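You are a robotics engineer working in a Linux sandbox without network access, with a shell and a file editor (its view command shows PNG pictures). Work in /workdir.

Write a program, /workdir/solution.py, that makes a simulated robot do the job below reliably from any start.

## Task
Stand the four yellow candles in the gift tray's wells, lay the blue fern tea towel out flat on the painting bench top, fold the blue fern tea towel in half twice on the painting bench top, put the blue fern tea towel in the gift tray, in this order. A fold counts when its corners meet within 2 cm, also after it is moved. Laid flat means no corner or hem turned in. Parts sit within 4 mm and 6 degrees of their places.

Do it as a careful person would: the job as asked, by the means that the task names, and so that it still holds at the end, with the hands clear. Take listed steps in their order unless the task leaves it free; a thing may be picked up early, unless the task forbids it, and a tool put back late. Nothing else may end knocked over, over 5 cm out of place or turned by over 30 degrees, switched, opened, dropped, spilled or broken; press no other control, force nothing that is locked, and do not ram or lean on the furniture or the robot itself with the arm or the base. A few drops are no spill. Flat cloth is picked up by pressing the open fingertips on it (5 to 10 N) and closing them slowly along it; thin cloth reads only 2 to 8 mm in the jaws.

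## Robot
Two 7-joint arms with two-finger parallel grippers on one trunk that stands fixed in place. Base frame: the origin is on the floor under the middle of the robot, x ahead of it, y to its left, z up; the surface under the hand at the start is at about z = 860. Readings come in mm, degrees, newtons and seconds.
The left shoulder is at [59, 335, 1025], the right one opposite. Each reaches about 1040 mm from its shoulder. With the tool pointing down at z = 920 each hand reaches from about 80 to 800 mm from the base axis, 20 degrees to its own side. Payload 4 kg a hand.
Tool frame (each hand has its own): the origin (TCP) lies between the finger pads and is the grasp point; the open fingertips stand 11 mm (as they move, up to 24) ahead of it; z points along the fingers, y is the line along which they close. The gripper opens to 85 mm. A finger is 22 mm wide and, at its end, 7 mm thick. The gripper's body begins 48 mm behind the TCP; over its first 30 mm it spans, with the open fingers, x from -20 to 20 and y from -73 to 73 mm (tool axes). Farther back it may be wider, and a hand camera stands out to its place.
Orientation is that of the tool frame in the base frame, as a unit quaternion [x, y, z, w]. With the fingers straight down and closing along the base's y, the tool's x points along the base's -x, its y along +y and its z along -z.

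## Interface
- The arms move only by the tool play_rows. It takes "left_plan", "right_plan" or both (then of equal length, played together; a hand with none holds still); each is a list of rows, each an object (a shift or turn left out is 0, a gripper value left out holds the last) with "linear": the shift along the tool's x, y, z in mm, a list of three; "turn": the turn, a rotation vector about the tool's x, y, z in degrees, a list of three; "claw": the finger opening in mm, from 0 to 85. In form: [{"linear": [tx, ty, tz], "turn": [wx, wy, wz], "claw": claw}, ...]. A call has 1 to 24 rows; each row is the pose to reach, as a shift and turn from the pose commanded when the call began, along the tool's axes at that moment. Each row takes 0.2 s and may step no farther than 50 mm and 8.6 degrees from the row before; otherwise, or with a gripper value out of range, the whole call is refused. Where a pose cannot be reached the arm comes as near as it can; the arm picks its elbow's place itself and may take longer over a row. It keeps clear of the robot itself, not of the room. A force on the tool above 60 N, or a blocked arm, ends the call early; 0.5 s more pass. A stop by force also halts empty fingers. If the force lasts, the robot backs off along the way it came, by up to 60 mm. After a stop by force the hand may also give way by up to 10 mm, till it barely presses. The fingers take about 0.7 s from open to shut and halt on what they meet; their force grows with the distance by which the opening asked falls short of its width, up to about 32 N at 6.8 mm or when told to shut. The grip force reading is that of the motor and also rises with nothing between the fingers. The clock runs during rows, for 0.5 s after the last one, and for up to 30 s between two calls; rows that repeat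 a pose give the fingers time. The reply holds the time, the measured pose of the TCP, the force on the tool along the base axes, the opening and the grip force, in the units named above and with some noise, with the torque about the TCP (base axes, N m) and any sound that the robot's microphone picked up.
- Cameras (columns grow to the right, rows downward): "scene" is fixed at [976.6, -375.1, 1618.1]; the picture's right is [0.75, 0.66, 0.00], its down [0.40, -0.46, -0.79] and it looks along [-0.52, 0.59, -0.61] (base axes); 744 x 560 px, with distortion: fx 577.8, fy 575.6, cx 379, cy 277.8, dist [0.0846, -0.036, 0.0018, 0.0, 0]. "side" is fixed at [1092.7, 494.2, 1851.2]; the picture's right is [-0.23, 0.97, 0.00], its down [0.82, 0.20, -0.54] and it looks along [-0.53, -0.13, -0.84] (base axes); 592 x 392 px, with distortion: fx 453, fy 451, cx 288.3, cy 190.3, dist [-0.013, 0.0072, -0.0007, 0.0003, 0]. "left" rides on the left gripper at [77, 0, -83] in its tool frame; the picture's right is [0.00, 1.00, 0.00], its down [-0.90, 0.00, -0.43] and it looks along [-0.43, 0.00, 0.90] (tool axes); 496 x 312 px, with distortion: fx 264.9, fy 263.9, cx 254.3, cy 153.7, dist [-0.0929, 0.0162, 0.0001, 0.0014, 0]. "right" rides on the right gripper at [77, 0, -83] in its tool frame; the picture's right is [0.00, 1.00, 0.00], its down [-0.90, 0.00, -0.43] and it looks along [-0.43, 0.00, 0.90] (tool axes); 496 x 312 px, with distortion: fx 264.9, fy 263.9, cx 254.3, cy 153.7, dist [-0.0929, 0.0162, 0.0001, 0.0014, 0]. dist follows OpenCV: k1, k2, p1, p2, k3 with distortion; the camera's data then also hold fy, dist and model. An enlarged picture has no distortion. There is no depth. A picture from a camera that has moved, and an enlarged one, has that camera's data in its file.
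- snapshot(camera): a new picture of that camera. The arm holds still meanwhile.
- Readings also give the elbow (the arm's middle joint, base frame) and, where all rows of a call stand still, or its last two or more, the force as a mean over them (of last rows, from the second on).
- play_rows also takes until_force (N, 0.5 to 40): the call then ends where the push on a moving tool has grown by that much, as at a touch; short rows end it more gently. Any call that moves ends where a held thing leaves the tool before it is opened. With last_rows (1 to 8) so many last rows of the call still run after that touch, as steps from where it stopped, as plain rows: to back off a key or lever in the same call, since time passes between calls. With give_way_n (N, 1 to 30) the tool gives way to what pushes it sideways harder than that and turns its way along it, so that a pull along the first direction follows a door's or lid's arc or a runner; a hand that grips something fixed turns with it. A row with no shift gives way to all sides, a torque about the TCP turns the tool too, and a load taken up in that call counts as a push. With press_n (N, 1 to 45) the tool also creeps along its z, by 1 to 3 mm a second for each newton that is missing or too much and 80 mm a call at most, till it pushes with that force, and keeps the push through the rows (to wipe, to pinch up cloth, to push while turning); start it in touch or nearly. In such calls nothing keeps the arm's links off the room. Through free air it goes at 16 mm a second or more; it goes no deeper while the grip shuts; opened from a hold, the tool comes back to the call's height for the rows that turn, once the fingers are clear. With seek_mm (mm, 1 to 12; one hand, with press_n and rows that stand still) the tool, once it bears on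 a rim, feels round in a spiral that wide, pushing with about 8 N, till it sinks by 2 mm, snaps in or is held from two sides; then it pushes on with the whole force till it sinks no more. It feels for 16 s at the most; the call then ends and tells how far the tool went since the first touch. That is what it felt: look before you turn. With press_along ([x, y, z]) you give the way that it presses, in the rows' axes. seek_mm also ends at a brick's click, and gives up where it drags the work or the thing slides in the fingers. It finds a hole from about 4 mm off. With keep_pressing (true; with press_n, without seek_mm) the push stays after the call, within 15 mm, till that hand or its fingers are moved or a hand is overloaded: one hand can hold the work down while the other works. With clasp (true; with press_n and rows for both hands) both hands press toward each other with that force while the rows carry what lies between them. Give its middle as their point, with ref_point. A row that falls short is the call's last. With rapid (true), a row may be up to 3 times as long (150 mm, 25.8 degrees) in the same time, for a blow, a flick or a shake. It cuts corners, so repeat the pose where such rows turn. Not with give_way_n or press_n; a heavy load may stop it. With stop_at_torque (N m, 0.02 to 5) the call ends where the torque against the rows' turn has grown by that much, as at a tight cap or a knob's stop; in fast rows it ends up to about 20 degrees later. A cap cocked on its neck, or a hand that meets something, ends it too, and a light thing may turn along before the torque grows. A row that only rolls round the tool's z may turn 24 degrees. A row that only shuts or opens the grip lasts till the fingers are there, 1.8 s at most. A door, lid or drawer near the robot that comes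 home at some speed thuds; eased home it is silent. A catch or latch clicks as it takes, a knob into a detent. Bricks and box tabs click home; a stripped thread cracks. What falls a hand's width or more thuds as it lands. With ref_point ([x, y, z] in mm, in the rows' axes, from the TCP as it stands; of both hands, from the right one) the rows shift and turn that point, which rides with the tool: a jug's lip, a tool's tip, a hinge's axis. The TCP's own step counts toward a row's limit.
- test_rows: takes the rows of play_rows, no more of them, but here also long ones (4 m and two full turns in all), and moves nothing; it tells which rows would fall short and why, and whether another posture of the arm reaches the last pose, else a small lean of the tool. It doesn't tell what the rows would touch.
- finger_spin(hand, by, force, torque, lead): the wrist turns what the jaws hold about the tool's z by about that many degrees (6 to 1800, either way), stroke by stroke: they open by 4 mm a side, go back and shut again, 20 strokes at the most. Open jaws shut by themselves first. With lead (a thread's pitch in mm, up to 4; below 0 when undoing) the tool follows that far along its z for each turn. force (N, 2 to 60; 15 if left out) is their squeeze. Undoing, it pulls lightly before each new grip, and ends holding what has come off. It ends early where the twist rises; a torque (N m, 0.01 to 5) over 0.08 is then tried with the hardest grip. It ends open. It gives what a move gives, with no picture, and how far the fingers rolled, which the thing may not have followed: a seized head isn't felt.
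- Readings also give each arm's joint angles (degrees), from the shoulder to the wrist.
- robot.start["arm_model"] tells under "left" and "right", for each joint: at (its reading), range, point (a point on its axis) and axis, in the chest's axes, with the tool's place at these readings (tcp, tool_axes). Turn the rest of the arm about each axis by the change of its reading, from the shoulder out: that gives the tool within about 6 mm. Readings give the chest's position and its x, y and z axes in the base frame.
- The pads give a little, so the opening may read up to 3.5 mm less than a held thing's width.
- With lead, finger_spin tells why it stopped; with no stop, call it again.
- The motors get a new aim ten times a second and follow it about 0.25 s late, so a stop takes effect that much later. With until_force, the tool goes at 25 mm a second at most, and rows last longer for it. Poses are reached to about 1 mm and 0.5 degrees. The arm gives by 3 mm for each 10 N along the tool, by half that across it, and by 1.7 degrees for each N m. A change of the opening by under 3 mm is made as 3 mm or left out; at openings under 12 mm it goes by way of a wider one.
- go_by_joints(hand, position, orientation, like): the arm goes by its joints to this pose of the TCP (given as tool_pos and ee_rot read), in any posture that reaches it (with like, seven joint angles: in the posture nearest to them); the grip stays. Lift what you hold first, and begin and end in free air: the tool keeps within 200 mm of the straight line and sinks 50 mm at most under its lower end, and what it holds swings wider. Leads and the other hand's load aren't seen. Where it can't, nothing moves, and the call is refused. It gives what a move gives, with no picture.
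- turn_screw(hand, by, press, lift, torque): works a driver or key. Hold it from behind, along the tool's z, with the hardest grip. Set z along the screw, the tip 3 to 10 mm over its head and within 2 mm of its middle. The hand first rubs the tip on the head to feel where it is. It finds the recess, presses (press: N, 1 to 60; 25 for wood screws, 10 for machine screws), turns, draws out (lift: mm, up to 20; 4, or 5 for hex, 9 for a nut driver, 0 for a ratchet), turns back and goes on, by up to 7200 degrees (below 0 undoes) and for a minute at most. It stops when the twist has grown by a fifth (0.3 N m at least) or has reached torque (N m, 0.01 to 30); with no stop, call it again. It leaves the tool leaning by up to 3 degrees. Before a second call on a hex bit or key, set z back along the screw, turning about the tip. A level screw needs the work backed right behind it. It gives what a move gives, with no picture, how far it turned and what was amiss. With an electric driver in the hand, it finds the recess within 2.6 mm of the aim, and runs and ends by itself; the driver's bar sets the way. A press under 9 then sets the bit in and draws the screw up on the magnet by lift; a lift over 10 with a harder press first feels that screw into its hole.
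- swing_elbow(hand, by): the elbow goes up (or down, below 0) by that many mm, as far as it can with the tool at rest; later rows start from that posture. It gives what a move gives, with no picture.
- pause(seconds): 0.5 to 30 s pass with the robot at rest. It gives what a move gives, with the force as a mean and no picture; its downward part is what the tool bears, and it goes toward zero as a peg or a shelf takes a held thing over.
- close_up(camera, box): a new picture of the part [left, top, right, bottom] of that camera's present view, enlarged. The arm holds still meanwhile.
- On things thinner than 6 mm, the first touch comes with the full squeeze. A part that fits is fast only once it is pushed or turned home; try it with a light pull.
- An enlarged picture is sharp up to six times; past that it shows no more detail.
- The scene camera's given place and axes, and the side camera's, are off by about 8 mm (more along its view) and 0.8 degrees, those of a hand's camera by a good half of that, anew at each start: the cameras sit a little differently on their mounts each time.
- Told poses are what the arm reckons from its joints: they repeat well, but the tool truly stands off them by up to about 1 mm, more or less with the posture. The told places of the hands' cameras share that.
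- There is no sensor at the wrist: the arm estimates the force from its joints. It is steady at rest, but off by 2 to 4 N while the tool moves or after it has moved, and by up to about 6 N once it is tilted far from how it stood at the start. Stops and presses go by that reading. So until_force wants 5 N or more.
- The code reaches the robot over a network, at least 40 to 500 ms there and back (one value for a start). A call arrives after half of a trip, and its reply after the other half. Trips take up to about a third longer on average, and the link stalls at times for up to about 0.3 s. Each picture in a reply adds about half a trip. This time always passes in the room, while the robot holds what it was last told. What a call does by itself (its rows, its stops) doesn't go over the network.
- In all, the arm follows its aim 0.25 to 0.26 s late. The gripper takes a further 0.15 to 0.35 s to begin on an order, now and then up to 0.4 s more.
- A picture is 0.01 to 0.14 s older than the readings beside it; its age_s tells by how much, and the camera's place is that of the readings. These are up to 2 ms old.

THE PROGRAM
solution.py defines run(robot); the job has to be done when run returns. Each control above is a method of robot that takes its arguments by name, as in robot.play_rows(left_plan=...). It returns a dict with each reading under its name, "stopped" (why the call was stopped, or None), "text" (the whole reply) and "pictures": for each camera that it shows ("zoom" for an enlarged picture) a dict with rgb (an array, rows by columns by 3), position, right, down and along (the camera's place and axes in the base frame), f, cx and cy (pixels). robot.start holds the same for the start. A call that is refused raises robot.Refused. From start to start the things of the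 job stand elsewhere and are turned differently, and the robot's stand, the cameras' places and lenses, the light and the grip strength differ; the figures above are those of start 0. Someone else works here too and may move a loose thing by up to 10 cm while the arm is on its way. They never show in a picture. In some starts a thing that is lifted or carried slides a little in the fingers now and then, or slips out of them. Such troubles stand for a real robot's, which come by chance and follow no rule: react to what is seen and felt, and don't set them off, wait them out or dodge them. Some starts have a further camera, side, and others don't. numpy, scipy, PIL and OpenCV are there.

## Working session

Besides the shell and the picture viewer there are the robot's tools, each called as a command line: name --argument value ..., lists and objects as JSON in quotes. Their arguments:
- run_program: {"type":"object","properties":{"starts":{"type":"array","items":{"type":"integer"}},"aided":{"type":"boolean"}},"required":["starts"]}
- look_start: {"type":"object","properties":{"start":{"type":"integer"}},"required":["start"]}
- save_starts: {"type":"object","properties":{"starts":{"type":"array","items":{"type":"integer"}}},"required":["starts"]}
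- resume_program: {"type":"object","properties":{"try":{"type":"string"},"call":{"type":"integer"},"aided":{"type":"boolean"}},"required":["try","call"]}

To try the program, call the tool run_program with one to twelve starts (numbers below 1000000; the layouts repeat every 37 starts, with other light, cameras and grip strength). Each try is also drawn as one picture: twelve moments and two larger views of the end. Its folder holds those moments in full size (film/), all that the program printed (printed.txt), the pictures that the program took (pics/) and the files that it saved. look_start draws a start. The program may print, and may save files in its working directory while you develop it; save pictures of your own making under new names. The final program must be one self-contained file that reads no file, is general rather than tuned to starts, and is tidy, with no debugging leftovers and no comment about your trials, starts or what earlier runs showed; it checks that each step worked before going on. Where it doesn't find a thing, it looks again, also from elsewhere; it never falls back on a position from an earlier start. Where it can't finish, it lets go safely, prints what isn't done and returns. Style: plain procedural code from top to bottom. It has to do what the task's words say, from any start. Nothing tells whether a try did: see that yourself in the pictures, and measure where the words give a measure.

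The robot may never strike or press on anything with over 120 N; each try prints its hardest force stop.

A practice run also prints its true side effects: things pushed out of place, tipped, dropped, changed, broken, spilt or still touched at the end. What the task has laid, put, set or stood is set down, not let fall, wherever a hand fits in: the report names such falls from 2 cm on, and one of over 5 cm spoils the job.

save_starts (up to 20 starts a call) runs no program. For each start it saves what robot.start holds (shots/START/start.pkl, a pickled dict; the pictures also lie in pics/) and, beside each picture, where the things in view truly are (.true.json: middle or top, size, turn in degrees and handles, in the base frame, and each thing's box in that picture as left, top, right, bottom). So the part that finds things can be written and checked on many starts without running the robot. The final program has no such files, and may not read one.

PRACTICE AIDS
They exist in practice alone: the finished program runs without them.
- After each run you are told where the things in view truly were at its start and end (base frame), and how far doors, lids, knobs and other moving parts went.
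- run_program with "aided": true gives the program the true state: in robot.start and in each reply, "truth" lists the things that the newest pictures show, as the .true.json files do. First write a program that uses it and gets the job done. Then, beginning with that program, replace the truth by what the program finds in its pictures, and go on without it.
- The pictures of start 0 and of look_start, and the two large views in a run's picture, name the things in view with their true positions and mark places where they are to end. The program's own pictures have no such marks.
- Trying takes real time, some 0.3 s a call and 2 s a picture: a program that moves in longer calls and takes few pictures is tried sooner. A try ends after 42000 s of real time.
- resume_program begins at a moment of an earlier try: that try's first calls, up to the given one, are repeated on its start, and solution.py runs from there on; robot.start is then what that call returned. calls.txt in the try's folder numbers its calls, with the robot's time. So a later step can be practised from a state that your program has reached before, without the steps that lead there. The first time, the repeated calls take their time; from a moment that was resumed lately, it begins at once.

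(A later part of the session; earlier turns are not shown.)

```bash
cd /workdir; cat src/c_see.py src/d_candles.py
```

```text
# ---------------------------------------------------------------- colours

def tones(view):
    """Each pixel's red, green and blue as logarithms, less those of the wood in the same picture."""
    colour = np.log(cv2.GaussianBlur(view["rgb"].astype(np.float32), (0, 0), 0.6) + 8.0)
    warmth = colour[..., 0] - colour[..., 2]
    wood = (warmth > 0.35) & (warmth < 1.0) & (colour[..., 0] > 4.5) & (colour[..., 0] - colour[..., 1] < 0.45)
    usual = np.median(colour[wood], 0) if wood.sum() > 500 else np.log([188.0, 150.0, 100.0])
    return np.moveaxis(colour - usual.astype(np.float32), -1, 0)


def yellow(view):
    red, green, blue = tones(view)
    return ((green - blue > 0.33) & (red - green < 0.2) & (red > -1.1)).astype(np.float32)


def blue(view):
    red, _, blue = tones(view)
    return (blue - red > 0.95).astype(np.float32)


def disc(radius):
    steps = np.arange(-np.ceil(radius), np.ceil(radius) + 1)
    return (np.hypot(steps[:, None], steps) <= radius).astype(np.uint8)


# ---------------------------------------------------------------- finding the wells and the candles

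def hollowness(view, points):
    """How much each point looks like the middle of an empty well: an orange rim, darker within on all sides."""
    step = points[1, 0, 0] - points[0, 0, 0]
    red, green, _ = tones(view)
    light, orange = sample(view, red + 2.0, points) - 2.0, sample(view, red - green, points)
    offsets = grid((0.0, 0.0), np.ceil(25.0 / step) * step, 0.0, step)
    radius, bearing = np.linalg.norm(offsets, axis=2), np.arctan2(offsets[..., 1], offsets[..., 0])
    spread = 0.7 + 0.5 * step
    outer, inner = (np.exp(-((radius - WELL_RADIUS - sign * 1.2 * spread) / spread) ** 2) for sign in (1.0, -1.0))

    def mean(image, weights):
        return cv2.filter2D(image, -1, weights / weights.sum())

    sides = [np.cos(bearing - side) > 0.8 for side in np.radians(np.arange(0, 360, 60))]
    drops = np.sort([mean(light, outer * side) - mean(light, inner * side) for side in sides], axis=0)
    likely = (mean(light, outer) > -0.4) & (mean(light, radius < 10.0) > -0.8)
    likely &= mean(orange, outer) > np.maximum(mean(orange, radius < 10.0) + 0.01, -0.01)
    return likely * np.mean(np.minimum(drops[:3 if step > 1.0 else 6], 0.5), axis=0)


def find_wells(view, near, half=260.0):
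    """The middles of the four wells, which are empty, and which hold an upright candle; None where their row does not show."""
    step = 1.5
    points = grid(near, half, RACK, step)
    empty = np.clip(hollowness(view, points) / 0.12, 0.0, 1.0)
    tops = sample(view, yellow(view), points + UP * (TRAY_FLOOR + CANDLE_LENGTH - RACK))
    filled = cv2.filter2D(tops, -1, disc(14.0 / step) / disc(14.0 / step).sum())
    either = cv2.dilate(np.maximum(empty, 0.7 * filled ** 2), disc(2.0)) + 0.1 * empty + 0.1 * filled
    spots = np.concatenate([np.argwhere(empty > 0.7), 3 * np.argwhere(filled[::3, ::3] > 0.95)])[:2000]
    if not len(spots):
        return None
    rows = np.array([[(k - slot) * WELL_PITCH / step * along(angle) for k in range(4)]
                     for angle in np.arange(-90.0, 90.0, 1.5) for slot in range(4)])
    cells = np.clip(spots[:, None, None] + np.round(rows).astype(int), 0, np.array(either.shape) - 1)
    scores, covered = either[cells[..., 0], cells[..., 1]], filled[cells[..., 0], cells[..., 1]] > 0.2
    scores = scores.sum(2) * ((scores > 0.55).sum(2) >= 3) * ((scores > 0.55) | covered).all(2)
    spot, row = np.unravel_index(scores.argmax(), scores.shape)
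    if scores[spot, row] == 0.0:
        return None
    wells = points[tuple(cells[spot, row].T)]
    free = (filled < 0.6)[tuple(cells[spot, row].T)] & (either > 0.55)[tuple(cells[spot, row].T)]
    for k in np.flatnonzero(free):
        wells[k] = well_middle(view, wells[k])[0]
    return wells, free, np.array([seated(view, well) for well in wells])


def seated(view, well):
    """Whether a candle stands upright in this well: yellow fills its middle and does not reach out beside it."""
    points = grid(well, 35.0, RACK + 30.0, 1.0)
    wax, radius = sample(view, yellow(view), points), np.linalg.norm((points - well)[..., :2], axis=2)
    return wax[radius < 11.0].mean() > 0.8 and wax[(radius > 28.0) & (radius < 35.0)].mean() < 0.08


def well_middle(view, guess):
    """The middle of the empty well near this guess, and how plainly it shows."""
    points = grid(guess, 34.0, RACK, 0.5)
    score = hollowness(view, points)[50:-50, 50:-50]
    best = np.unravel_index(score.argmax(), score.shape)
    return points[50:-50, 50:-50][best], score[best]


def same_wells(first, second, near):
    """Pixels of the wells in two views."""
    for view in (first, second):
        if "wells" not in view:
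            view["wells"] = (find_wells(view, near, 150.0) or [[]])[0]
    pairs = [(a, b) for a in first["wells"] for b in second["wells"] if np.linalg.norm(a - b) < 25.0]
    return tuple(project(view, np.reshape(pairs, (-1, 2, 3))[:, k]) for k, view in enumerate((first, second)))


def candle_spots(view, near, half=420.0):
    """Rough places of all that is yellow and of a candle's width."""
    step = 2.0
    points = grid(near, half, BENCH + 40.0, step)
    mask = (sample(view, yellow(view), points) > 0.5).astype(np.uint8)
    depth = cv2.distanceTransform(mask, cv2.DIST_L2, 5) * step
    blobs = ndimage.label(mask)[0]
    spots = []
    for blob in np.unique(blobs[depth > 11.0]):
        inside = np.where(blobs == blob, depth, 0.0)
        if inside.max() > 27.0 or (blobs == blob).sum() * step ** 2 > 9000.0:
            continue
        while inside.max() > 11.0:
            peak = points[np.unravel_index(inside.argmax(), inside.shape)]
            spots.append(points[(inside > inside.max() - 3.0) & (np.linalg.norm(points - peak, axis=2) < 26.0)].mean(0))
            inside[np.linalg.norm(points - spots[-1], axis=2) < 38.0] = 0.0
    return spots


def candle_rims(middle, axis):
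    """Points round both ends of a candle."""
    across = unit(np.cross(axis, [0.6, 0.0, 0.8] if abs(axis[2]) > 0.9 else UP))
    ring = np.array([along(angle) for angle in range(0, 360, 10)]) @ [across, np.cross(axis, across)]
    return np.concatenate([middle + CANDLE_RADIUS * ring + end * axis * CANDLE_LENGTH / 2 for end in (-1.0, 1.0)])


def fit_candle(view, near):
    """The middle and the axis (toward the wick) of the candle nearest to this point, or None."""
    wax = yellow(view)
    for well in state["wells"][state["seated"]]:
        cv2.fillConvexPoly(wax, cv2.convexHull(project(view, candle_rims(at(well, RACK + 20.0), UP)).astype(np.int32)), 0.0)
    blobs, count = ndimage.label(cv2.morphologyEx(wax, cv2.MORPH_OPEN, disc(3.0)))
    shapes = [np.argwhere(blobs == blob)[:, ::-1] for blob in range(1, count + 1)]
    shapes = [shape for shape in shapes if len(shape) > 400]
    if not shapes:
        return None
    shape = min(shapes, key=lambda pixels: np.linalg.norm(pixels - project(view, near), axis=1).min())
    directions = np.array([along(angle) for angle in range(0, 360, 15)])
    extent = (shape @ directions.T).max(0)
    pixel = np.linalg.norm(near - view["origin"]) / view["matrix"][0, 0]
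    flat = on_plane(view, shape[::7], BENCH + CANDLE_RADIUS)[:, :2]
    lengthwise = heading(np.linalg.eigh(np.cov(flat.T))[1][:, 1])
    fits = []
    for upright, z in ((True, BENCH + 4.0 + CANDLE_LENGTH / 2), (False, BENCH + CANDLE_RADIUS)):

        def placed(guess):
            return at(guess, z), UP if upright else at(along(guess[2]), 0.0)

        def misses(guess):
            outline = (project(view, candle_rims(*placed(guess))) @ directions.T).max(0)
            return np.append((outline - extent) * pixel + guess[3], guess[3])

        fit = least_squares(misses, [*flat.mean(0), lengthwise, 0.0], loss="soft_l1")
        fits.append((np.sqrt(np.mean(fit.fun ** 2)), *placed(fit.x)))
    miss, middle, axis = min(fits, key=lambda fit: fit[0])
    if miss > (8.0 if over_tray(middle) else 3.0):
        return None
    if axis[2] < 0.5 and wick_shows(view, middle, -axis) > wick_shows(view, middle, axis):
        axis = -axis
    return middle, axis


def wick_shows(view, middle, axis):
    """How plainly a pale thread stands out from this end of a lying candle."""
    out, across = np.meshgrid(np.arange(32.5, 37.0, 0.5), np.arange(-7.0, 7.1, 0.4), indexing="ij")
    points = middle + out[..., None] * axis + across[..., None] * np.cross(UP, axis)
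    pale = sample(view, tones(view)[2], points).mean(0)
    return np.max(pale[8:-8] - np.maximum(pale[:-16], pale[16:]))


# ---------------------------------------------------------------- the first look round

def survey(robot):
    """Look over the bench with both hands for the tray's wells and the towel."""
    for x, y in ((570.0, 430.0), (570.0, 200.0), (520.0, 750.0), (750.0, 430.0)):
        targets = {hand: np.array([x, y * SIDE[hand], BENCH]) for hand in HANDS}
        move(robot, {hand: viewpoint(hand, target, 520.0) for hand, target in targets.items()}, within=150.0)
        for hand, target in targets.items():
            view = snapshot(robot, hand)
            found = None if "wells" in state else find_wells(view, target, (240.0, 450.0))
            if found is not None and found[1].all():
                state["wells"] = found[0]
            cloth = towel_points(view, target, (300.0, 500.0))
            if len(cloth) > len(state.get("towel", [])):
                state["towel"] = cloth
        if "wells" in state and "towel" in state:
            return
    raise GiveUp("the %s was not found" % ("towel" if "wells" in state else "tray"))


def share_out(robot):
    """Give the tray to the nearer hand, and let each hand learn how its camera sits over the wells or the towel."""
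    wells, towel = state["wells"].mean(0), at(state["towel"].mean(0), BENCH + 10.0)
    state["tray side"] = unit(wells - towel)
    state["tray hand"] = min(HANDS, key=lambda hand: np.linalg.norm(wells - SHOULDER[hand]))
    for hand in (other(state["tray hand"]), state["tray hand"]):
        move(robot, {other(hand): parked(other(hand))}, within=150.0)
        if hand == state["tray hand"] or np.linalg.norm(wells - SHOULDER[hand]) < np.linalg.norm(towel - SHOULDER[hand]):
            calibrate(robot, hand, wells, lambda a, b: same_wells(a, b, wells), shifts=(120.0, -120.0))
        else:
            calibrate(robot, hand, towel, lambda a, b: matches(a, b, grid(towel, 160.0, towel[2], 1.0)))


def towel_points(view, near, half):
    """Points of the largest blue thing in view, if it is large enough to be the towel."""
    step = 3.0
    points = grid(near, half, BENCH + 10.0, step)
    mask = largest(cv2.morphologyEx(sample(view, blue(view), points), cv2.MORPH_CLOSE, disc(3.0)) > 0.5)
    return points[mask & (mask.sum() * step ** 2 > 6000.0)]


# ---------------------------------------------------------------- the candles

def tray_axes():
    """The middle of the row of wells, the way along it (away from the robot) and the way to the towel's place."""
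    wells = state["wells"]
    row = unit(wells[3] - wells[0])
    row *= np.sign(row[0])
    across = np.cross(UP, row)
    return wells.mean(0), row, across * np.sign(across @ state["tray side"])


def from_wells(point):
    """How far the point lies from the row of wells, away from the tray."""
    middle, _, across = tray_axes()
    return (middle[:2] - point[:2]) @ across[:2]


def over_tray(point):
    middle, row, across = tray_axes()
    return abs((point - middle) @ row) < 130.0 and -35.0 < (point - middle) @ across < 225.0


def look_at_tray(robot, hand, laden=False):
    """A view of the tray and what lies before it. Follows the tray if it has moved, and notes how its wells are filled."""
    middle, row, across = tray_axes()
    for shift, distance in ((-60.0, 440.0), (0.0, 350.0), (0.0, 540.0), (120.0, 500.0), (-180.0, 500.0)):
        view = look_at(robot, hand, middle + shift * across + 15.0 * row, max(distance, 480.0 * laden), heading(row), None if laden else 85.0)
        found = find_wells(view, middle)
        if found is not None:
            state["wells"], state["free"], state["seated"] = found
            return view
    raise GiveUp("the tray's wells were not found again")


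def loose_candles(view):
    middle = tray_axes()[0]
    spots = [spot for spot in candle_spots(view, middle)
             if all(np.linalg.norm((spot - well)[:2]) > 26.0 for well in state["wells"][state["seated"]])]
    return sorted(spots, key=lambda spot: abs((spot - middle) @ tray_axes()[2]))


def find_candle(robot, hand, spot):
    """Look straight down on the candle at this spot. Returns its middle and its axis."""
    for _ in range(3):
        spot = at(spot, BENCH + 30.0)
        rise(robot, [hand], 110.0)
        move(robot, {hand: viewpoint(hand, spot, 240.0, heading(tray_axes()[1]))})
        candle = fit_candle(close_up(robot, hand, spot, 65.0), spot)
        if candle is None:
            break
        if np.linalg.norm((candle[0] - spot)[:2]) < 20.0:
            return candle
        spot = candle[0]
    raise Setback("no candle shows there")


def holds_candle(hand):
    return 29.5 < reading(hand, "finger_gap") < 40.0 and reading(hand, "grasp_force") > 8.0


def take_candle(robot, hand, middle, axis, others, floor=BENCH + 8.0):
    """Take a candle that stands on this floor by its top, or a lying one near its wick."""
    upright = axis[2] > 0.5
    if upright:
        def room(yaw):
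            fingers = [middle[:2] + side * 33.0 * along(yaw + 90.0) for side in (-1.0, 1.0)]
            return min([42.0] + [np.linalg.norm(finger - spot[:2]) for finger in fingers for spot in others])

        yaw = max(heading(tray_axes()[1]) + np.array([0.0, 20.0, -20.0, 45.0, -45.0, 70.0, -70.0, 90.0]), key=room)
        tip, tilt = at(middle, floor + 26.0), np.zeros(2)
    else:
        yaw = heading(axis)
        tip, tilt = at(middle + 12.0 * axis, TRAY_RIM + 12.0 if over_tray(middle) else BENCH + 18.0), -6.0 * along(yaw)
    move(robot, {hand: to(at(tip, BENCH + 100.0), yaw, tilt, 54.0)})
    view = snapshot(robot, hand)
    if sample(view, yellow(view), middle + 0.7 * (candle_rims(middle, axis)[None] - middle)).mean() < 0.85:
        raise Setback("the candle has been moved")
    move(robot, {hand: to(tip, yaw, tilt)}, speed=100.0)
    if not upright:
        move(robot, {hand: to(at(tip, touch_down(robot, hand, BENCH - 2.0) + 3.0))})
    grip(robot, [hand], 26.0)
    if not holds_candle(hand):
        raise Setback("the candle was missed")


def free_spot(hand, others):
    """A bare place before the tray that the hand reaches both lying level and pointing down."""
    middle, row, across = tray_axes()
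    tray = middle + 93.0 * across + grid((0.0, 0.0), 120.0, 0.0, 30.0).reshape(-1, 3) @ [row, across, UP]
    things = np.concatenate([tray, state["towel"][::20], np.reshape(others, (-1, 3))])[:, :2]

    def worth(spot):
        lane = spot[:2] - np.arange(-20.0, 320.0, 20.0)[:, None] * along(azimuth(hand, spot))
        room = np.linalg.norm(lane[:, None] - things, axis=2).min()
        depth, distance = (spot - middle) @ row, (middle - spot) @ across
        margin = min(depth + 130.0, 290.0 - depth, distance - 80.0, 480.0 - distance - max(depth - 180.0, 0.0))
        return min(room, 2.0 * margin, 120.0) - 0.03 * abs(distance - 200.0)

    return max((at(SHOULDER[hand][:2] + reach * along(angle), BENCH) for reach in (590.0, 625.0, 660.0)
                for angle in np.arange(-80.0, 80.0, 2.0)), key=worth)


def stand_up(robot, hand, others):
    """Stand the lying candle that the hand holds on a bare part of the bench. Returns that place."""
    spot = free_spot(hand, others)
    yaw = azimuth(hand, spot)
    tip = at(spot[:2] + 16.0 * along(yaw), BENCH + 40.0)
    move(robot, {hand: [to(at(pose_of(hand)[0], BENCH + 90.0)), to(tip + 55.0 * UP, yaw, 0.0),
                        to(tip + 55.0 * UP, yaw, 82.0 * along(yaw)), to(tip + 20.0 * UP)]})
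    touch_down(robot, hand, tip[2] - 6.0)
    grip(robot, [hand], 52.0)
    move(robot, {hand: [to(pose_of(hand)[0] + 25.0 * UP, claw=70.0), to(tip + 100.0 * UP), to(tip + 130.0 * UP, yaw, 0.0)]})
    return spot


def put_in_well(robot, hand, well):
    """Stand the held candle in this well."""
    _, row, across = tray_axes()
    yaw = heading(row)
    move(robot, {hand: [to(at(pose_of(hand)[0], BENCH + 140.0)), to(at(well - 55.0 * row, BENCH + 140.0), yaw, 0.0)]})
    well, shows = well_middle(close_up(robot, hand, well, 45.0), well)
    if shows < 0.08:
        raise Setback("the well has been moved")

    def lower(ahead, aside):
        place, here = at(well + ahead * row + aside * across, RACK + 44.0), pose_of(hand)[0]
        height = max(here[2], place[2])
        move(robot, {hand: [to(at(here, height)), to(at(place, height)), to(place, yaw, 0.0)]}, speed=100.0)
        if not holds_candle(hand):
            raise Setback("the candle slipped out")
        return touch_down(robot, hand, TRAY_FLOOR + 18.0)

    if lower(0.0, 0.0) > TRAY_FLOOR + 31.0:
        # The rack beside the well tells how far the candle stands out from the fingers.
        rack = lower(0.0, 11.0)
        trials = [(0.0, 0.0), (2.5, 0.0), (-2.5, 0.0), (0.0, 2.2), (0.0, -2.2), (5.0, 0.0), (-5.0, 0.0), (7.5, 0.0), (-7.5, 0.0)]
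        if not any(lower(*trial) < rack - 7.0 for trial in trials):
            raise Setback("the candle does not go into its well")
    grip(robot, [hand], 48.0)


def put_candle_aside(robot, hand, others):
    """Set down the candle that the hand may still hold after a setback, and draw the hand away."""
    if holds_candle(hand):
        spot = free_spot(hand, others)
        move(robot, {hand: [to(at(pose_of(hand)[0], BENCH + 140.0)), to(at(spot, BENCH + 140.0), azimuth(hand, spot), 0.0),
                            to(at(spot, BENCH + 50.0))]})
        touch_down(robot, hand, BENCH)
    if reading(hand, "finger_gap") < 45.0:
        grip(robot, [hand], 54.0)
    rise(robot, [hand], 130.0)


def stand_candles(robot):
    """Fill the wells one by one, till a look at the tray shows a candle upright in each."""
    hand, tried, others = state["tray hand"], [], []
    rise(robot, HANDS, 150.0)
    move(robot, {other(hand): parked(other(hand))}, within=150.0)
    for _ in range(24):
        try:
            put_candle_aside(robot, hand, others)
            spots = loose_candles(look_at_tray(robot, hand))
            if state["seated"].all():
                return
            for shift in ((130.0, -220.0), (-60.0, -260.0), (60.0, 200.0), (250.0, 0.0)):
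                spots = spots or loose_candles(look_at(robot, hand, tray_axes()[0] + np.array(shift) @ tray_axes()[1:], 480.0))
            if not spots:
                raise GiveUp("no candle was found for %d of the wells" % (~state["seated"]).sum())
            spot = min(spots, key=lambda spot: sum(np.linalg.norm(spot - place) < 25.0 for place in tried))
            others = [place for place in spots if place is not spot] + list(state["wells"][state["seated"]])
            tried.append(spot)
            middle, axis = find_candle(robot, hand, spot)
            take_candle(robot, hand, middle, axis, others)
            if axis[2] < 0.5:
                middle, axis = find_candle(robot, hand, stand_up(robot, hand, others))
                if axis[2] < 0.5:
                    raise Setback("the candle did not stay standing")
                take_candle(robot, hand, middle, axis, others, BENCH)
            wells = state["wells"][state["free"] if state["free"].any() else ~state["seated"]]
            put_in_well(robot, hand, min(wells, key=lambda well: np.linalg.norm(well - middle)))
        except Setback as setback:
            print("Beginning a candle again:", setback)
    attempt(put_candle_aside, robot, hand, others)
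    raise GiveUp("a candle would not go into its well")
```

```bash
cd /workdir; cat src/e_cloth.py; sed -n 1,260p src/f_towel.py
```

```text
# ---------------------------------------------------------------- seeing the towel

def largest(mask):
    blobs = ndimage.label(mask)[0]
    return mask & (blobs == np.bincount(blobs[mask], minlength=1).argmax())


def towel_map(view, near, half, level=BENCH + 2.0):
    """The towel seen from straight above: the map's points, where cloth is, where it is white, and the share that lies open."""
    points = grid(near, half, level, STEP)
    red, _, blue = tones(view)
    cool, light = sample(view, blue - red, points), sample(view, red + 3.0, points) - 3.0
    dyed = largest(cv2.morphologyEx((cool > 0.95).astype(np.uint8), cv2.MORPH_CLOSE, disc(8.0 / STEP)) > 0)
    beside = ndimage.distance_transform_edt(~dyed) * STEP
    cloth = (beside < 3.0) & (cool > 0.7) | (beside < 14.0) & (cool > 0.35) & (light + 1.3 * cool > 0.4) | dyed & (cool > 0.3)
    cloth = ndimage.binary_fill_holes(largest(cloth))
    return {"points": points[..., :2], "cloth": cloth, "white": cloth & (cool < 1.0) & (light > -0.5), "middle": near,
            "level": level, "open": cloth.sum() * STEP ** 2 / (TOWEL_LENGTH * TOWEL_WIDTH)}


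def towel_corners(towel):
    """Corners that lie clear on the bench, best first, each told by its square outline and the hem's stripe.

    A corner holds its place, the ways along its long and its short hem, and a score up to 1."""
    points, cloth, white = towel["points"][::2, ::2], towel["cloth"], towel["white"]
    kinds = [cv2.blur(kind.astype(np.float32), (2, 2))[::2, ::2] for kind in (cloth & ~white, white, ~cloth)]
    patches = [(0, 3.0, 12.0, 3.0, 22.0), (1, STRIPE - 2.2, STRIPE + 2.2, 3.0, 24.0), (0, STRIPE + 8.0, STRIPE + 18.0, 4.0, 20.0),
               (2, -11.0, -3.0, 0.0, 22.0), (2, 0.0, 18.0, -10.0, -3.0), (2, 18.0, 40.0, -10.0, -3.0)]
    offsets = grid((0.0, 0.0), 50.0, 0.0, 2 * STEP)[..., :2]
    best, ways = np.zeros(points.shape[:2], np.float32), np.zeros(points.shape + (2,))
    for angle in np.arange(0.0, 360.0, 10.0):
        for turn in (-90.0, 90.0):
            u, v = offsets @ along(angle), offsets @ along(angle + turn)
            score = 1.0
            for kind, u0, u1, v0, v1 in patches:
                patch = ((u >= u0) & (u <= u1) & (v >= v0) & (v <= v1)).astype(np.float32)
                score = score * cv2.filter2D(kinds[kind], -1, patch / patch.sum(), borderType=cv2.BORDER_CONSTANT)
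            ways[score > best] = along(angle), along(angle + turn)
            best = np.maximum(best, score)
    corners = []
    while best.max() > 0.2 and len(corners) < 6:
        peak = np.unravel_index(best.argmax(), best.shape)
        corners.append(dict(sharpened(towel, points[peak], *ways[peak]), score=float(best[peak])))
        best[np.linalg.norm(points - points[peak], axis=2) < 48.0] = 0.0
    return corners


def sharpened(towel, place, long, short):
    """A corner with its hems turned to agree with the stripe, and its place at the very tip of the cloth."""
    offsets = towel["points"] - place
    u, v = offsets @ long, offsets @ short
    stripe = offsets[towel["white"] & (np.abs(u - STRIPE) < 11.0) & (v > 0.0) & (v < 42.0)]
    if len(stripe) > 30:
        way = np.linalg.eigh(np.cov(stripe.T))[1][:, 1]
        short = way * np.sign(way @ short)
        long = unit(long - (long @ short) * short)
    distance = np.hypot(u, v)
    near = offsets[towel["cloth"] & (distance < distance[towel["cloth"]].min() + 12.0)]
    depth = near @ unit(long + short)
    return {"place": place + near[depth < depth.min() + 1.5].mean(0) - 2.0 * unit(long + short), "long": long, "short": short}


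def pointed_tips(towel):
    """Where the outline stands out most, in the form of corners with a low score."""
    outline = towel["points"][towel["cloth"] & ~ndimage.binary_erosion(towel["cloth"])]
    inside = towel["points"][towel["cloth"]]
    tips = []
    for angle in range(0, 360, 30):
        place = outline[np.argmax(outline @ along(angle))]
        near = inside[np.linalg.norm(inside - place, axis=1) < 45.0] - place
        inward, share = heading(near.mean(0)), len(near) * STEP ** 2 / (np.pi * 45.0 ** 2)
        tips.append({"place": place, "long": along(inward - 45.0), "short": along(inward + 45.0),
                     "score": float(np.clip(1.0 - 2.0 * share, 0.0, 0.55)), "tip": True})
    return tips


def find_edge(robot, hand):
    """How far ahead the bench's near edge lies."""
    target = at(state["towel"].mean(0), BENCH)
    view = look_at(robot, hand, target, 460.0, 80.0 * SIDE[hand])
    red, green, cool = tones(view)
    wood = (np.abs(red) < 0.5) & (np.abs(cool - red) < 0.25) & (np.abs(red - green) < 0.12)
    points = grid(target - [130.0, 0.0, 0.0], (170.0, 130.0), BENCH, 2.0)
    share = sample(view, np.maximum(wood, blue(view)), points).mean(1)
    return points[np.argmin(np.cumsum(share - 0.6)), 0, 0]


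def hem_end(towel, corner):
    """Follow the long hem from a corner for as long as it runs smoothly along the outline.

    Returns the end in the form of a corner, with the length of the hem up to there."""
    outline = max(cv2.findContours(towel["cloth"].astype(np.uint8), cv2.RETR_EXTERNAL, cv2.CHAIN_APPROX_NONE)[0], key=len)[:, 0]
    outline = ndimage.gaussian_filter1d(towel["points"][outline[:, 1], outline[:, 0]], 2.0, axis=0, mode="wrap")
    outline = np.roll(outline, -np.linalg.norm(outline - corner["place"], axis=1).argmin(), axis=0)
    if (outline[-20] - outline[20]) @ corner["long"] > 0.0:
        outline = outline[::-1]
    lengths = np.concatenate([[0.0], np.cumsum(np.linalg.norm(np.diff(outline, axis=0), axis=1))])
    path = np.column_stack([np.interp(np.arange(0.0, 460.0, 4.0), lengths, outline[:, k]) for k in (0, 1)])
    inward = np.sign(wrap(heading(corner["short"]) - heading(corner["long"])))
    bends = np.zeros(len(path))
    for k in range(12, len(path) - 6):
        bends[k] = inward * wrap(heading(path[k + 6] - path[k]) - heading(path[k] - path[k - 9]))
    k = next((k for k in range(12, 96) if abs(bends[k]) > 27.0 or path[k, 0] < state["edge"] + 22.0), 96)
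    if bends[k] > 27.0:
        k += bends[k:k + 7].argmax()
    long = unit(path[k - 10] - path[k - 2])
    return {"place": path[k], "long": long, "short": along(heading(long) - 90.0 * inward), "score": 0.0, "length": 4.0 * k}


def outline_box(towel, lengthwise):
    """The middle, the two axes and the size of the rectangle round the towel; the first axis is near the given way."""
    points = towel["points"][cv2.morphologyEx(towel["cloth"].astype(np.uint8), cv2.MORPH_OPEN, disc(2.0)) > 0]
    turn = cv2.minAreaRect(points.astype(np.float32))[2] - heading(lengthwise)
    axes = np.array([along(heading(lengthwise) + (turn + 45.0) % 90.0 - 45.0 + side) for side in (0.0, -90.0)])
    low, high = (points @ axes.T).min(0), (points @ axes.T).max(0)
    return (low + high) / 2 @ axes, axes, high - low


def striped_end(towel, place, out):
    """The folded towel's end near this place: its middle, the way out, and how its stripe lies."""
    depth = (place - towel["points"]) @ out
    stripe = towel["points"][towel["white"] & (depth < 42.0)] - place
    if len(stripe) < 100:
        return {"place": place, "out": out, "bend": 99.0, "span": 0.0, "hem": 0.0}
    for limit in (12.0, 8.0):
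        line = np.polyfit(stripe @ [-out[1], out[0]], stripe @ out, 1)
        misses = np.abs(np.polyval(line, stripe @ [-out[1], out[0]]) - stripe @ out)
        bend, stripe = np.percentile(misses, 98), stripe[misses < max(limit, np.median(misses))]
    axes = np.array([along(heading(out) - np.degrees(np.arctan(line[0])) + side) for side in (0.0, 90.0)])
    cloth = (towel["points"][towel["cloth"] & (depth < 60.0)] - place) @ axes.T
    middle = np.percentile(cloth[:, 1], [1, 99]).mean()
    outermost = np.percentile(cloth[np.abs(cloth[:, 1] - middle) < 25.0, 0], 99) if np.any(np.abs(cloth[:, 1] - middle) < 25.0) else 0.0
    return {"place": place + [outermost, middle] @ axes, "out": axes[0], "bend": bend, "span": np.ptp(stripe @ axes[1]),
            "hem": outermost - np.mean(stripe @ axes[0])}


def stand_by(hand, work):
    """A waypoint well to the side of the point at which the other hand works."""
    aside = np.clip(SIDE[hand] * work[1] + 560.0, 200.0, 860.0)
    return to([480.0, SIDE[hand] * aside, BENCH + 280.0], 50.0 * SIDE[hand], 0.0, 85.0)


def come_to(robot, hand, waypoint, work, within=16.0):
    """Bring one hand to its work, with the other out of its way."""
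    rise(robot, HANDS, 100.0)
    idle = other(hand)
    if SIDE[hand] * (waypoint[0][1] - pose_of(idle)[0][1]) < 380.0:
        move(robot, {idle: stand_by(idle, work)}, idle=idle)
    move(robot, {hand: waypoint, idle: stand_by(idle, work)}, within=within, idle=idle)
    for arm in HANDS:
        untwist(robot, arm)


def look_at_towel(robot, hand, near, distance=470.0, level=BENCH + 2.0):
    """A map of the whole towel. Looks farther round where the towel is not near this point."""
    searches = [(0.0, 0.0), (0.0, -300.0), (0.0, 300.0)]
    for looks in range(8):
        target = at(near, level)
        come_to(robot, hand, viewpoint(hand, target, distance), target, 150.0)
        view = snapshot(robot, hand)
        seen = towel_points(view, target, (330.0, 480.0))
        if len(seen):
            state["towel"] = seen
            near, half = (seen.max(0) + seen.min(0))[:2] / 2, (seen.max(0) - seen.min(0))[:2] / 2
            pixels = project(view, seen)
            if looks > 5 or pixels.min() > 10.0 and np.all(pixels.max(0) < [view["rgb"].shape[1] - 10.0, state["finger row"][hand] - 4.0]):
                return towel_map(close_up(robot, hand, at(near, level), half + 25.0), near, half + 40.0, level)
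            near, distance = near - [15.0, 0.0], max(distance + 25.0, 3.2 * half[0])
        elif searches:
            near, distance = state["place"] + searches.pop(0), 560.0
    raise GiveUp("the towel was not found again")


def check_unmoved(robot, hand, towel, point):
    """From above the point, compare the towel's outline there with its map."""
    view = snapshot(robot, hand)
    points = np.dstack([towel["points"], np.full(towel["cloth"].shape, towel["level"])])
    near = (np.linalg.norm(towel["points"] - point, axis=2) < 110.0) & (project(view, points)[..., 1] < state["finger row"][hand] - 4.0)
    inside = ndimage.distance_transform_edt(towel["cloth"]) * STEP > 8.0
    outside = ndimage.distance_transform_edt(~towel["cloth"]) * STEP > 8.0
    red, _, cool = tones(view)
    cool = sample(view, cool - red + 3.0, points) - 3.0
    if (near & (inside & (np.abs(cool) < 0.2) | outside & (cool > 0.95))).sum() * STEP ** 2 > 300.0:
        raise Setback("the towel has been moved")


# ---------------------------------------------------------------- pinching cloth
# A hold is (point, yaw, cant). At a hem, the outer finger stands on the bench and gathers all layers; the cant,
# a lean toward the cloth, keeps it down there. With both fingers on the cloth only the top layer is taken.

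# Strokes over a pleat: each point's distance ahead of where the pinch let go, its height, and the fingers' opening.
UNROLL = ((0.0, 36.0, 50.0), (-38.0, 36.0, 16.0), (-38.0, 9.0, 16.0), (-3.0, 9.0, 16.0), (10.0, 6.0, 16.0), (10.0, 36.0, 16.0))
FLATTEN = ((-20.0, 36.0, 16.0), (-20.0, 13.0, 16.0), (3.0, 10.0, 16.0), (15.0, 3.0, 16.0))
WIPE = ((10.0, 9.0, 30.0), (30.0, 7.0, 30.0), (42.0, 3.0, 30.0))


def lean_for(hand, point, yaw):
    """The least lean about the fingers' closing line with which the hand reaches this point of the bench."""
    way = along(yaw) * np.sign(along(yaw) @ along(azimuth(hand, point)))
    lean = next((lean for lean in range(0, 40, 2) if reachable(hand, at(point, BENCH + 15.0), lean * way)), 40.0)
    return lean * way


def on_cloth(hand, hold, height, claw=None):
    """A waypoint with the fingertips' lowest edge this high over the hold."""
    point, yaw, cant = hold
    tilt = lean_for(hand, point, yaw)
    lean = np.linalg.norm(tilt)
    return to(at(point + unit(tilt) * min(lean, 8.0), BENCH + height + 11.0 * np.sin(np.radians(lean))), yaw, tilt + cant, claw)


def corner_hold(hand, corner, end, turn, top_only):
    """The cost and the hold with which this hand best takes a corner that is then carried to the end and turned by that much.

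    The pleat is best along the long hem, with the camera outward."""
    hems = np.array([corner["long"], corner["short"]])
    pleats = [((1.0, 0.0), (22.0, 14.0), (0.0, 1.0), 6.0 * ("tip" in corner)), ((1.0, 1.0), (23.0, 23.0), (0.3, 0.3), 5.0 * ("tip" not in corner)),
              ((0.0, 1.0), (14.0, 22.0), (1.0, 0.0), 7.0), ((-1.0, 1.0), (14.0, 14.0), (0.7, 0.7), 9.0)]
    holds = []
    for way, insets, inward, cost in pleats:
        point = corner["place"] + (insets + 17.0 * top_only * np.array(inward)) @ hems
        for yaw, extra in ((heading(way @ hems) + 180.0, 0.0), (heading(way @ hems), 3.0)):
            yaw = near_yaw(hand, point, yaw)
            wound = max(abs(yaw - azimuth(hand, point)), abs(yaw + turn - azimuth(hand, end)))
            lean = np.linalg.norm(lean_for(hand, point, yaw))
            extra += sum(15.0 for tried in state["tried"] if np.linalg.norm(tried - point) < 25.0)
            holds.append((cost + extra + 0.6 * lean + 1.5 * max(lean - 16.0, 0.0) + max(wound - 145.0, 0.0),
                          (point, yaw, 1.5 * (not top_only) * (inward @ hems))))
    return min(holds, key=lambda hold: hold[0])


def holding(hands=HANDS):
    return [hand for hand in hands if 0.6 < reading(hand, "finger_gap") < 25.0]


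def check_hold(hands):
    if len(holding(hands)) < len(hands):
        raise Setback("the cloth is not in the fingers")


def hover(robot, holds, claw):
    """Bring the hands over their holds."""
    if len(holds) == 2:
        rise(robot, HANDS, 100.0)
        move(robot, {hand: on_cloth(hand, hold, 130.0, claw) for hand, hold in holds.items()})
    else:
        (hand, hold), = holds.items()
        come_to(robot, hand, on_cloth(hand, hold, 130.0, claw), hold[0])


def pinch(robot, holds, towel=None):
    """Press the open fingertips on the cloth, and shut them along it. Given a map, first sees that it still holds good."""
    state["tried"] += [hold[0] for hold in holds.values()]
    hover(robot, holds, 50.0)
    hand = list(holds)[-1]
    if towel is not None:
        check_unmoved(robot, hand, towel, holds[hand][0])
    floor = 0.0 if towel is None else towel["level"] - BENCH - 2.0
    move(robot, {hand: [on_cloth(hand, hold, floor + height) for height in (25.0, 3.0)] for hand, hold in holds.items()})
    press_and_shut(robot, list(holds))


def press_and_shut(robot, hands):
    keep(robot.play_rows(**{hand + "_plan": [{}, {}, {}, {"claw": 0.0}] for hand in hands}, press_n=9.5))
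    check_hold(hands)


def draw_taut(robot, widest):
    """Part the hands, to this width at the most, till the hem between them is taut. Returns the width to carry it with."""
    tips = np.array([pose_of(hand)[0] for hand in HANDS])
    check_hold(HANDS)
    move(robot, {hand: to(tips.mean(0) + SIDE[hand] * widest / 2 * unit(tips[0] - tips[1])) for hand in HANDS}, speed=14.0, until_force=5.5)
    check_hold(HANDS)
    return np.linalg.norm(pose_of("left")[0] - pose_of("right")[0]) - 5.0


def iron(robot, lines, level, strokes):
    """Stroke a hem down along each hand's line (a point and a way), and press it."""
    paths = {hand: [] for hand in lines}
    for hand, (point, way) in lines.items():
        for ahead, height, claw in strokes:
            tip = at(point + ahead * way, level + height)
            slopes = np.abs(tool_axes(pose_of(hand)[1], within_reach(hand, tip, np.zeros(2)))[2, :2])
            paths[hand].append(to(tip + slopes @ [11.0, claw / 2 + 7.0] * UP, None, 0.0, claw))
    move(robot, paths, speed=70.0)
    keep(robot.play_rows(**{hand + "_plan": [{}] * 5 for hand in lines}, press_n=8.0))


def put_cloth_down(robot):
    """Bring what the hands hold in the air down on the place for spreading, and let go."""
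    tips = {hand: pose_of(hand)[0] for hand in holding()}
    if any(tip[2] > BENCH + 30.0 or tip[0] < state["edge"] + 20.0 for tip in tips.values()):
        shift = state["place"] - np.mean(list(tips.values()), axis=0)[:2]
        heights = {hand: max(tip[2], BENCH + 120.0) for hand, tip in tips.items()}
        attempt(move, robot, {hand: [to(at(tip, heights[hand])), to(at(tip[:2] + shift - [40.0, 0.0], heights[hand]), None, 0.0),
                                     to(at(tip[:2] + shift + [110.0, 0.0], BENCH + 15.0))] for hand, tip in tips.items()}, within=80.0)
    narrow = [hand for hand in HANDS if reading(hand, "finger_gap") < 45.0]
    if narrow:
        grip(robot, narrow, 60.0)


# ---------------------------------------------------------------- laying the towel flat

def fetch(robot, towel):
    """Take the towel by its middle from the tray or near it, and bring it back to the place for spreading."""
    wells, row, across = tray_axes()
    room = np.minimum(ndimage.distance_transform_edt(towel["cloth"]) * STEP, np.abs((towel["points"] - wells[:2]) @ across[:2]) - 50.0)
    hand, hold = state["tray hand"], (towel["points"][np.unravel_index(room.argmax(), room.shape)], heading(row), 0.0)
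    hover(robot, {hand: hold}, 50.0)
    move(robot, {hand: on_cloth(hand, hold, 85.0)})
    touch_down(robot, hand, BENCH)
    press_and_shut(robot, [hand])
    move(robot, {hand: to(at(hold[0], BENCH + 430.0))}, within=80.0)
    put_cloth_down(robot)


def drag(robot, towel, corners, let_go, may_slide):
    """Draw a corner along the bench, so that the cloth opens behind it. Returns where it was left.

    A corner that lies the wrong way round for that is first lifted till the towel hangs free."""
    toward_tray = np.sign(state["tray side"][1])
    plans = []
    for way, lifted in [(toward_tray, True)] + ([(1.0, False), (-1.0, False)] if may_slide else []):
        for corner in corners + pointed_tips(towel):
            turn = wrap(-90.0 * way - heading(corner["long"] + corner["short"]))
            hem_side = along(heading(corner["long"]) + turn)[0] * ("tip" not in corner)
            end = state["place"] + [-55.0 * hem_side, state["room"][way]]
            shoulder = SHOULDER["left" if way > 0 else "right"]
            end[0] = min(end[0], max(shoulder[0] + np.sqrt(max(690.0 ** 2 - (end[1] - shoulder[1]) ** 2, 0.0)), state["edge"] + 70.0))
            travel, lead = way * (np.array([end, corner["place"]]) - towel["middle"])[:, 1]
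            worth = 50.0 * corner["score"]
            if not lifted:
                worth += 0.12 * min(travel, 400.0) + 0.4 * min(lead - 40.0, 0.0) - 0.1 * abs(turn) - 0.6 * max(abs(turn) - 70.0, 0.0)
            worth -= 25.0 * any(np.linalg.norm(corner["place"] - place) < 60.0 for place in let_go)
            worth -= 100.0 * (corner["place"][0] < state["edge"] + 10.0)
            top = at(state["place"] + [0.0, state["room"][way] - 480.0 * way], BENCH + 400.0)
            for hand in HANDS:
                cost, hold = corner_hold(hand, corner, end, turn, lifted and towel["open"] < 0.56)
                far = max(np.linalg.norm(end - SHOULDER[hand][:2]) - 700.0, 0.0)
                far += 4.0 * lifted * max(np.linalg.norm((top - SHOULDER[hand])[:2]) - 650.0, 0.0)
                plans.append((worth - cost - 0.05 * far, hand, hold, turn, end, top if lifted else None))
    _, hand, hold, turn, end, top = max(plans, key=lambda plan: plan[0])
    pinch(robot, {hand: hold})
    point, yaw = hold[0], hold[1] + turn
    before = end - 130.0 * unit(end - (towel["middle"] if top is None else top[:2]))
    if top is None:
        path = [to(at(point + 40.0 * unit(before - point), BENCH + 60.0))]
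    else:
        path = [to(at(point, BENCH + 90.0)), to(at((point + towel["middle"]) / 2, BENCH + 330.0)), to(top, yaw, 0.0)]
    outermost = max(point, end, key=lambda place: -SIDE[hand] * place[1])
    move(robot, {hand: path, other(hand): stand_by(other(hand), outermost)}, speed=200.0, within=60.0, idle=other(hand))
    move(robot, {hand: [to(at(before, BENCH + 55.0), yaw, 0.0), to(at(end, BENCH + 7.0), yaw, 0.0)]}, speed=200.0)
    grip(robot, [hand], 50.0)
    return [end]


def hem_pairs(towel, corners, let_go):
    """Pairs of places that may lie on one long hem, each with a measure of doubt."""
    tips = [tip for tip in pointed_tips(towel) if any(np.linalg.norm(tip["place"] - place) < 50.0 for place in let_go)
            and all(np.linalg.norm(tip["place"] - corner["place"]) > 40.0 for corner in corners)]
    for corner in corners:
        end = hem_end(towel, corner)
        met = [second for second in corners if np.linalg.norm(second["place"] - end["place"]) < 30.0 and second["long"] @ end["long"] > 0.7]
        doubt = 0.25 * max(TOWEL_LENGTH - 10.0 - end["length"], 0.0) + 25.0 * (1.0 - corner["score"])
        if met:
            yield corner, met[0], doubt + 25.0 * (1.0 - met[0]["score"])
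        elif end["length"] > 315.0:
            yield corner, end, doubt + 22.0
        for second in corners + tips:
            toward = second["place"] - corner["place"]
            if "tip" in second:
                hems = [along(heading(second["long"] + second["short"]) + side) for side in (45.0, -45.0)]
                long, short = sorted(hems, key=lambda way: way @ toward)
                second = dict(second, long=long, short=short)
            askew = abs(wrap(heading(corner["long"]) - heading(toward))) + abs(wrap(heading(second["long"]) - heading(-toward)))
            yield corner, second, 8.0 + 0.5 * askew + 25.0 * (2.0 - corner["score"] - max(second["score"], 0.7))


def ferns_between(towel, first, second):
    """The white area, in square mm, along the line from one corner to the other. A long hem that lies on top has none."""
    hem = second["place"] - first["place"]
    inward = along(heading(hem) + 90.0)
    offsets = towel["points"][towel["white"]] - first["place"]
    u, v = offsets @ unit(hem), offsets @ inward * np.sign(inward @ (first["short"] + second["short"]))
    return np.sum((u > 45.0) & (u < np.linalg.norm(hem) - 45.0) & (v > 0.0) & (v < 16.0)) * STEP ** 2


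def long_hem(towel, corners, let_go):
    """How both hands best take one long hem: each hand's hold and turn. None where no such hem shows."""
    plans = []
    for *pair, doubt in hem_pairs(towel, [corner for corner in corners if corner["score"] > 0.6], let_go):
        pair = dict(zip(HANDS, sorted(pair, key=lambda corner: -corner["place"][1])))
        hem = pair["left"]["place"] - pair["right"]["place"]
        if not 255.0 < np.linalg.norm(hem) < 465.0 or hem[1] < 140.0:
            continue
        if all(any(np.linalg.norm(corner["place"] - place) < 60.0 for place in let_go) for corner in pair.values()):
            doubt += 50.0 if towel["open"] > 0.85 else 25.0
        doubt += np.clip(0.05 * (ferns_between(towel, *pair.values()) - 120.0), 0.0, 40.0)
        holds = {}
        for hand, corner in pair.items():
            turn = wrap(-90.0 * SIDE[hand] - heading(corner["long"]))
            cost, hold = corner_hold(hand, corner, state["place"] + [0.0, SIDE[hand] * 180.0], turn, 0.46 < towel["open"] < 0.56)
            doubt += 0.7 * cost + 100.0 * (hold[0][0] < state["edge"] + 16.0)
            holds[hand] = hold, turn
        plans.append((doubt, holds))
    doubt, holds = min(plans, key=lambda plan: plan[0], default=(np.inf, None))
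    return holds if doubt < 72.0 else None


def lay(robot, holds):
    """Hang the towel taut from both hands, and draw it over the bench's near edge onto the top. Returns where they left it."""
    edge, middle = state["edge"], state["place"][1]
    points = {hand: hold[0] for hand, (hold, _) in holds.items()}

    def both(*places):
        return {hand: [to([edge + ahead, middle + SIDE[hand] * width / 2, BENCH + height], hold[1] + turn, 0.0)
                       for ahead, width, height in places] for hand, (hold, turn) in holds.items()}

    pinch(robot, {hand: hold for hand, (hold, _) in holds.items()})
    width = np.clip(0.93 * np.linalg.norm(points["left"] - points["right"]), 205.0, 360.0)
    move(robot, {hand: [to(at(points[hand], BENCH + 60.0)), *path] for hand, path in both((100.0, width, 270.0)).items()})
    width = draw_taut(robot, 430.0)
    move(robot, both((-40.0, width, 280.0), (-40.0, width, 110.0), (30.0, width, 60.0), (190.0, width, 35.0), (260.0, width, 6.0)), speed=200.0)
    tips = {hand: pose_of(hand)[0][:2] + [0.0, 5.0 * SIDE[hand]] for hand in HANDS}
    grip(robot, HANDS, 50.0)
    iron(robot, {hand: (tip, along(0.0)) for hand, tip in tips.items()}, BENCH + 1.0, UNROLL + FLATTEN)
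    return [tip + [PLEAT, 0.0] for tip in tips.values()]


def spread_corners(towel, corners):
    """Where the towel lies spread and square to the robot: its near and its far pair of corners, left first. Otherwise None."""
    corners = sorted([corner for corner in corners if corner["score"] > 0.42][:4], key=lambda corner: -corner["place"][1])
    if len(corners) < 4 or towel["open"] < 0.88:
        return None
    pairs = list(zip(*(sorted(side, key=lambda corner: corner["place"][0]) for side in (corners[:2], corners[2:]))))
    near, far = np.array([[corner["place"] for corner in pair] for pair in pairs])
    if np.linalg.norm(far - near, axis=1).min() < TOWEL_WIDTH - 18.0 or abs(heading(near[0] + far[0] - near[1] - far[1]) - 90.0) > 20.0:
        return None
    return pairs if near[:, 0].min() > state["edge"] + 12.0 else None


def unevenness(pair, opposite):
    """By how much a long hem or the short ones fall short of their lengths, or its corners of lying square and flat."""
    sides = [np.linalg.norm(a["place"] - b["place"]) for a, b in zip(pair, opposite)]
```

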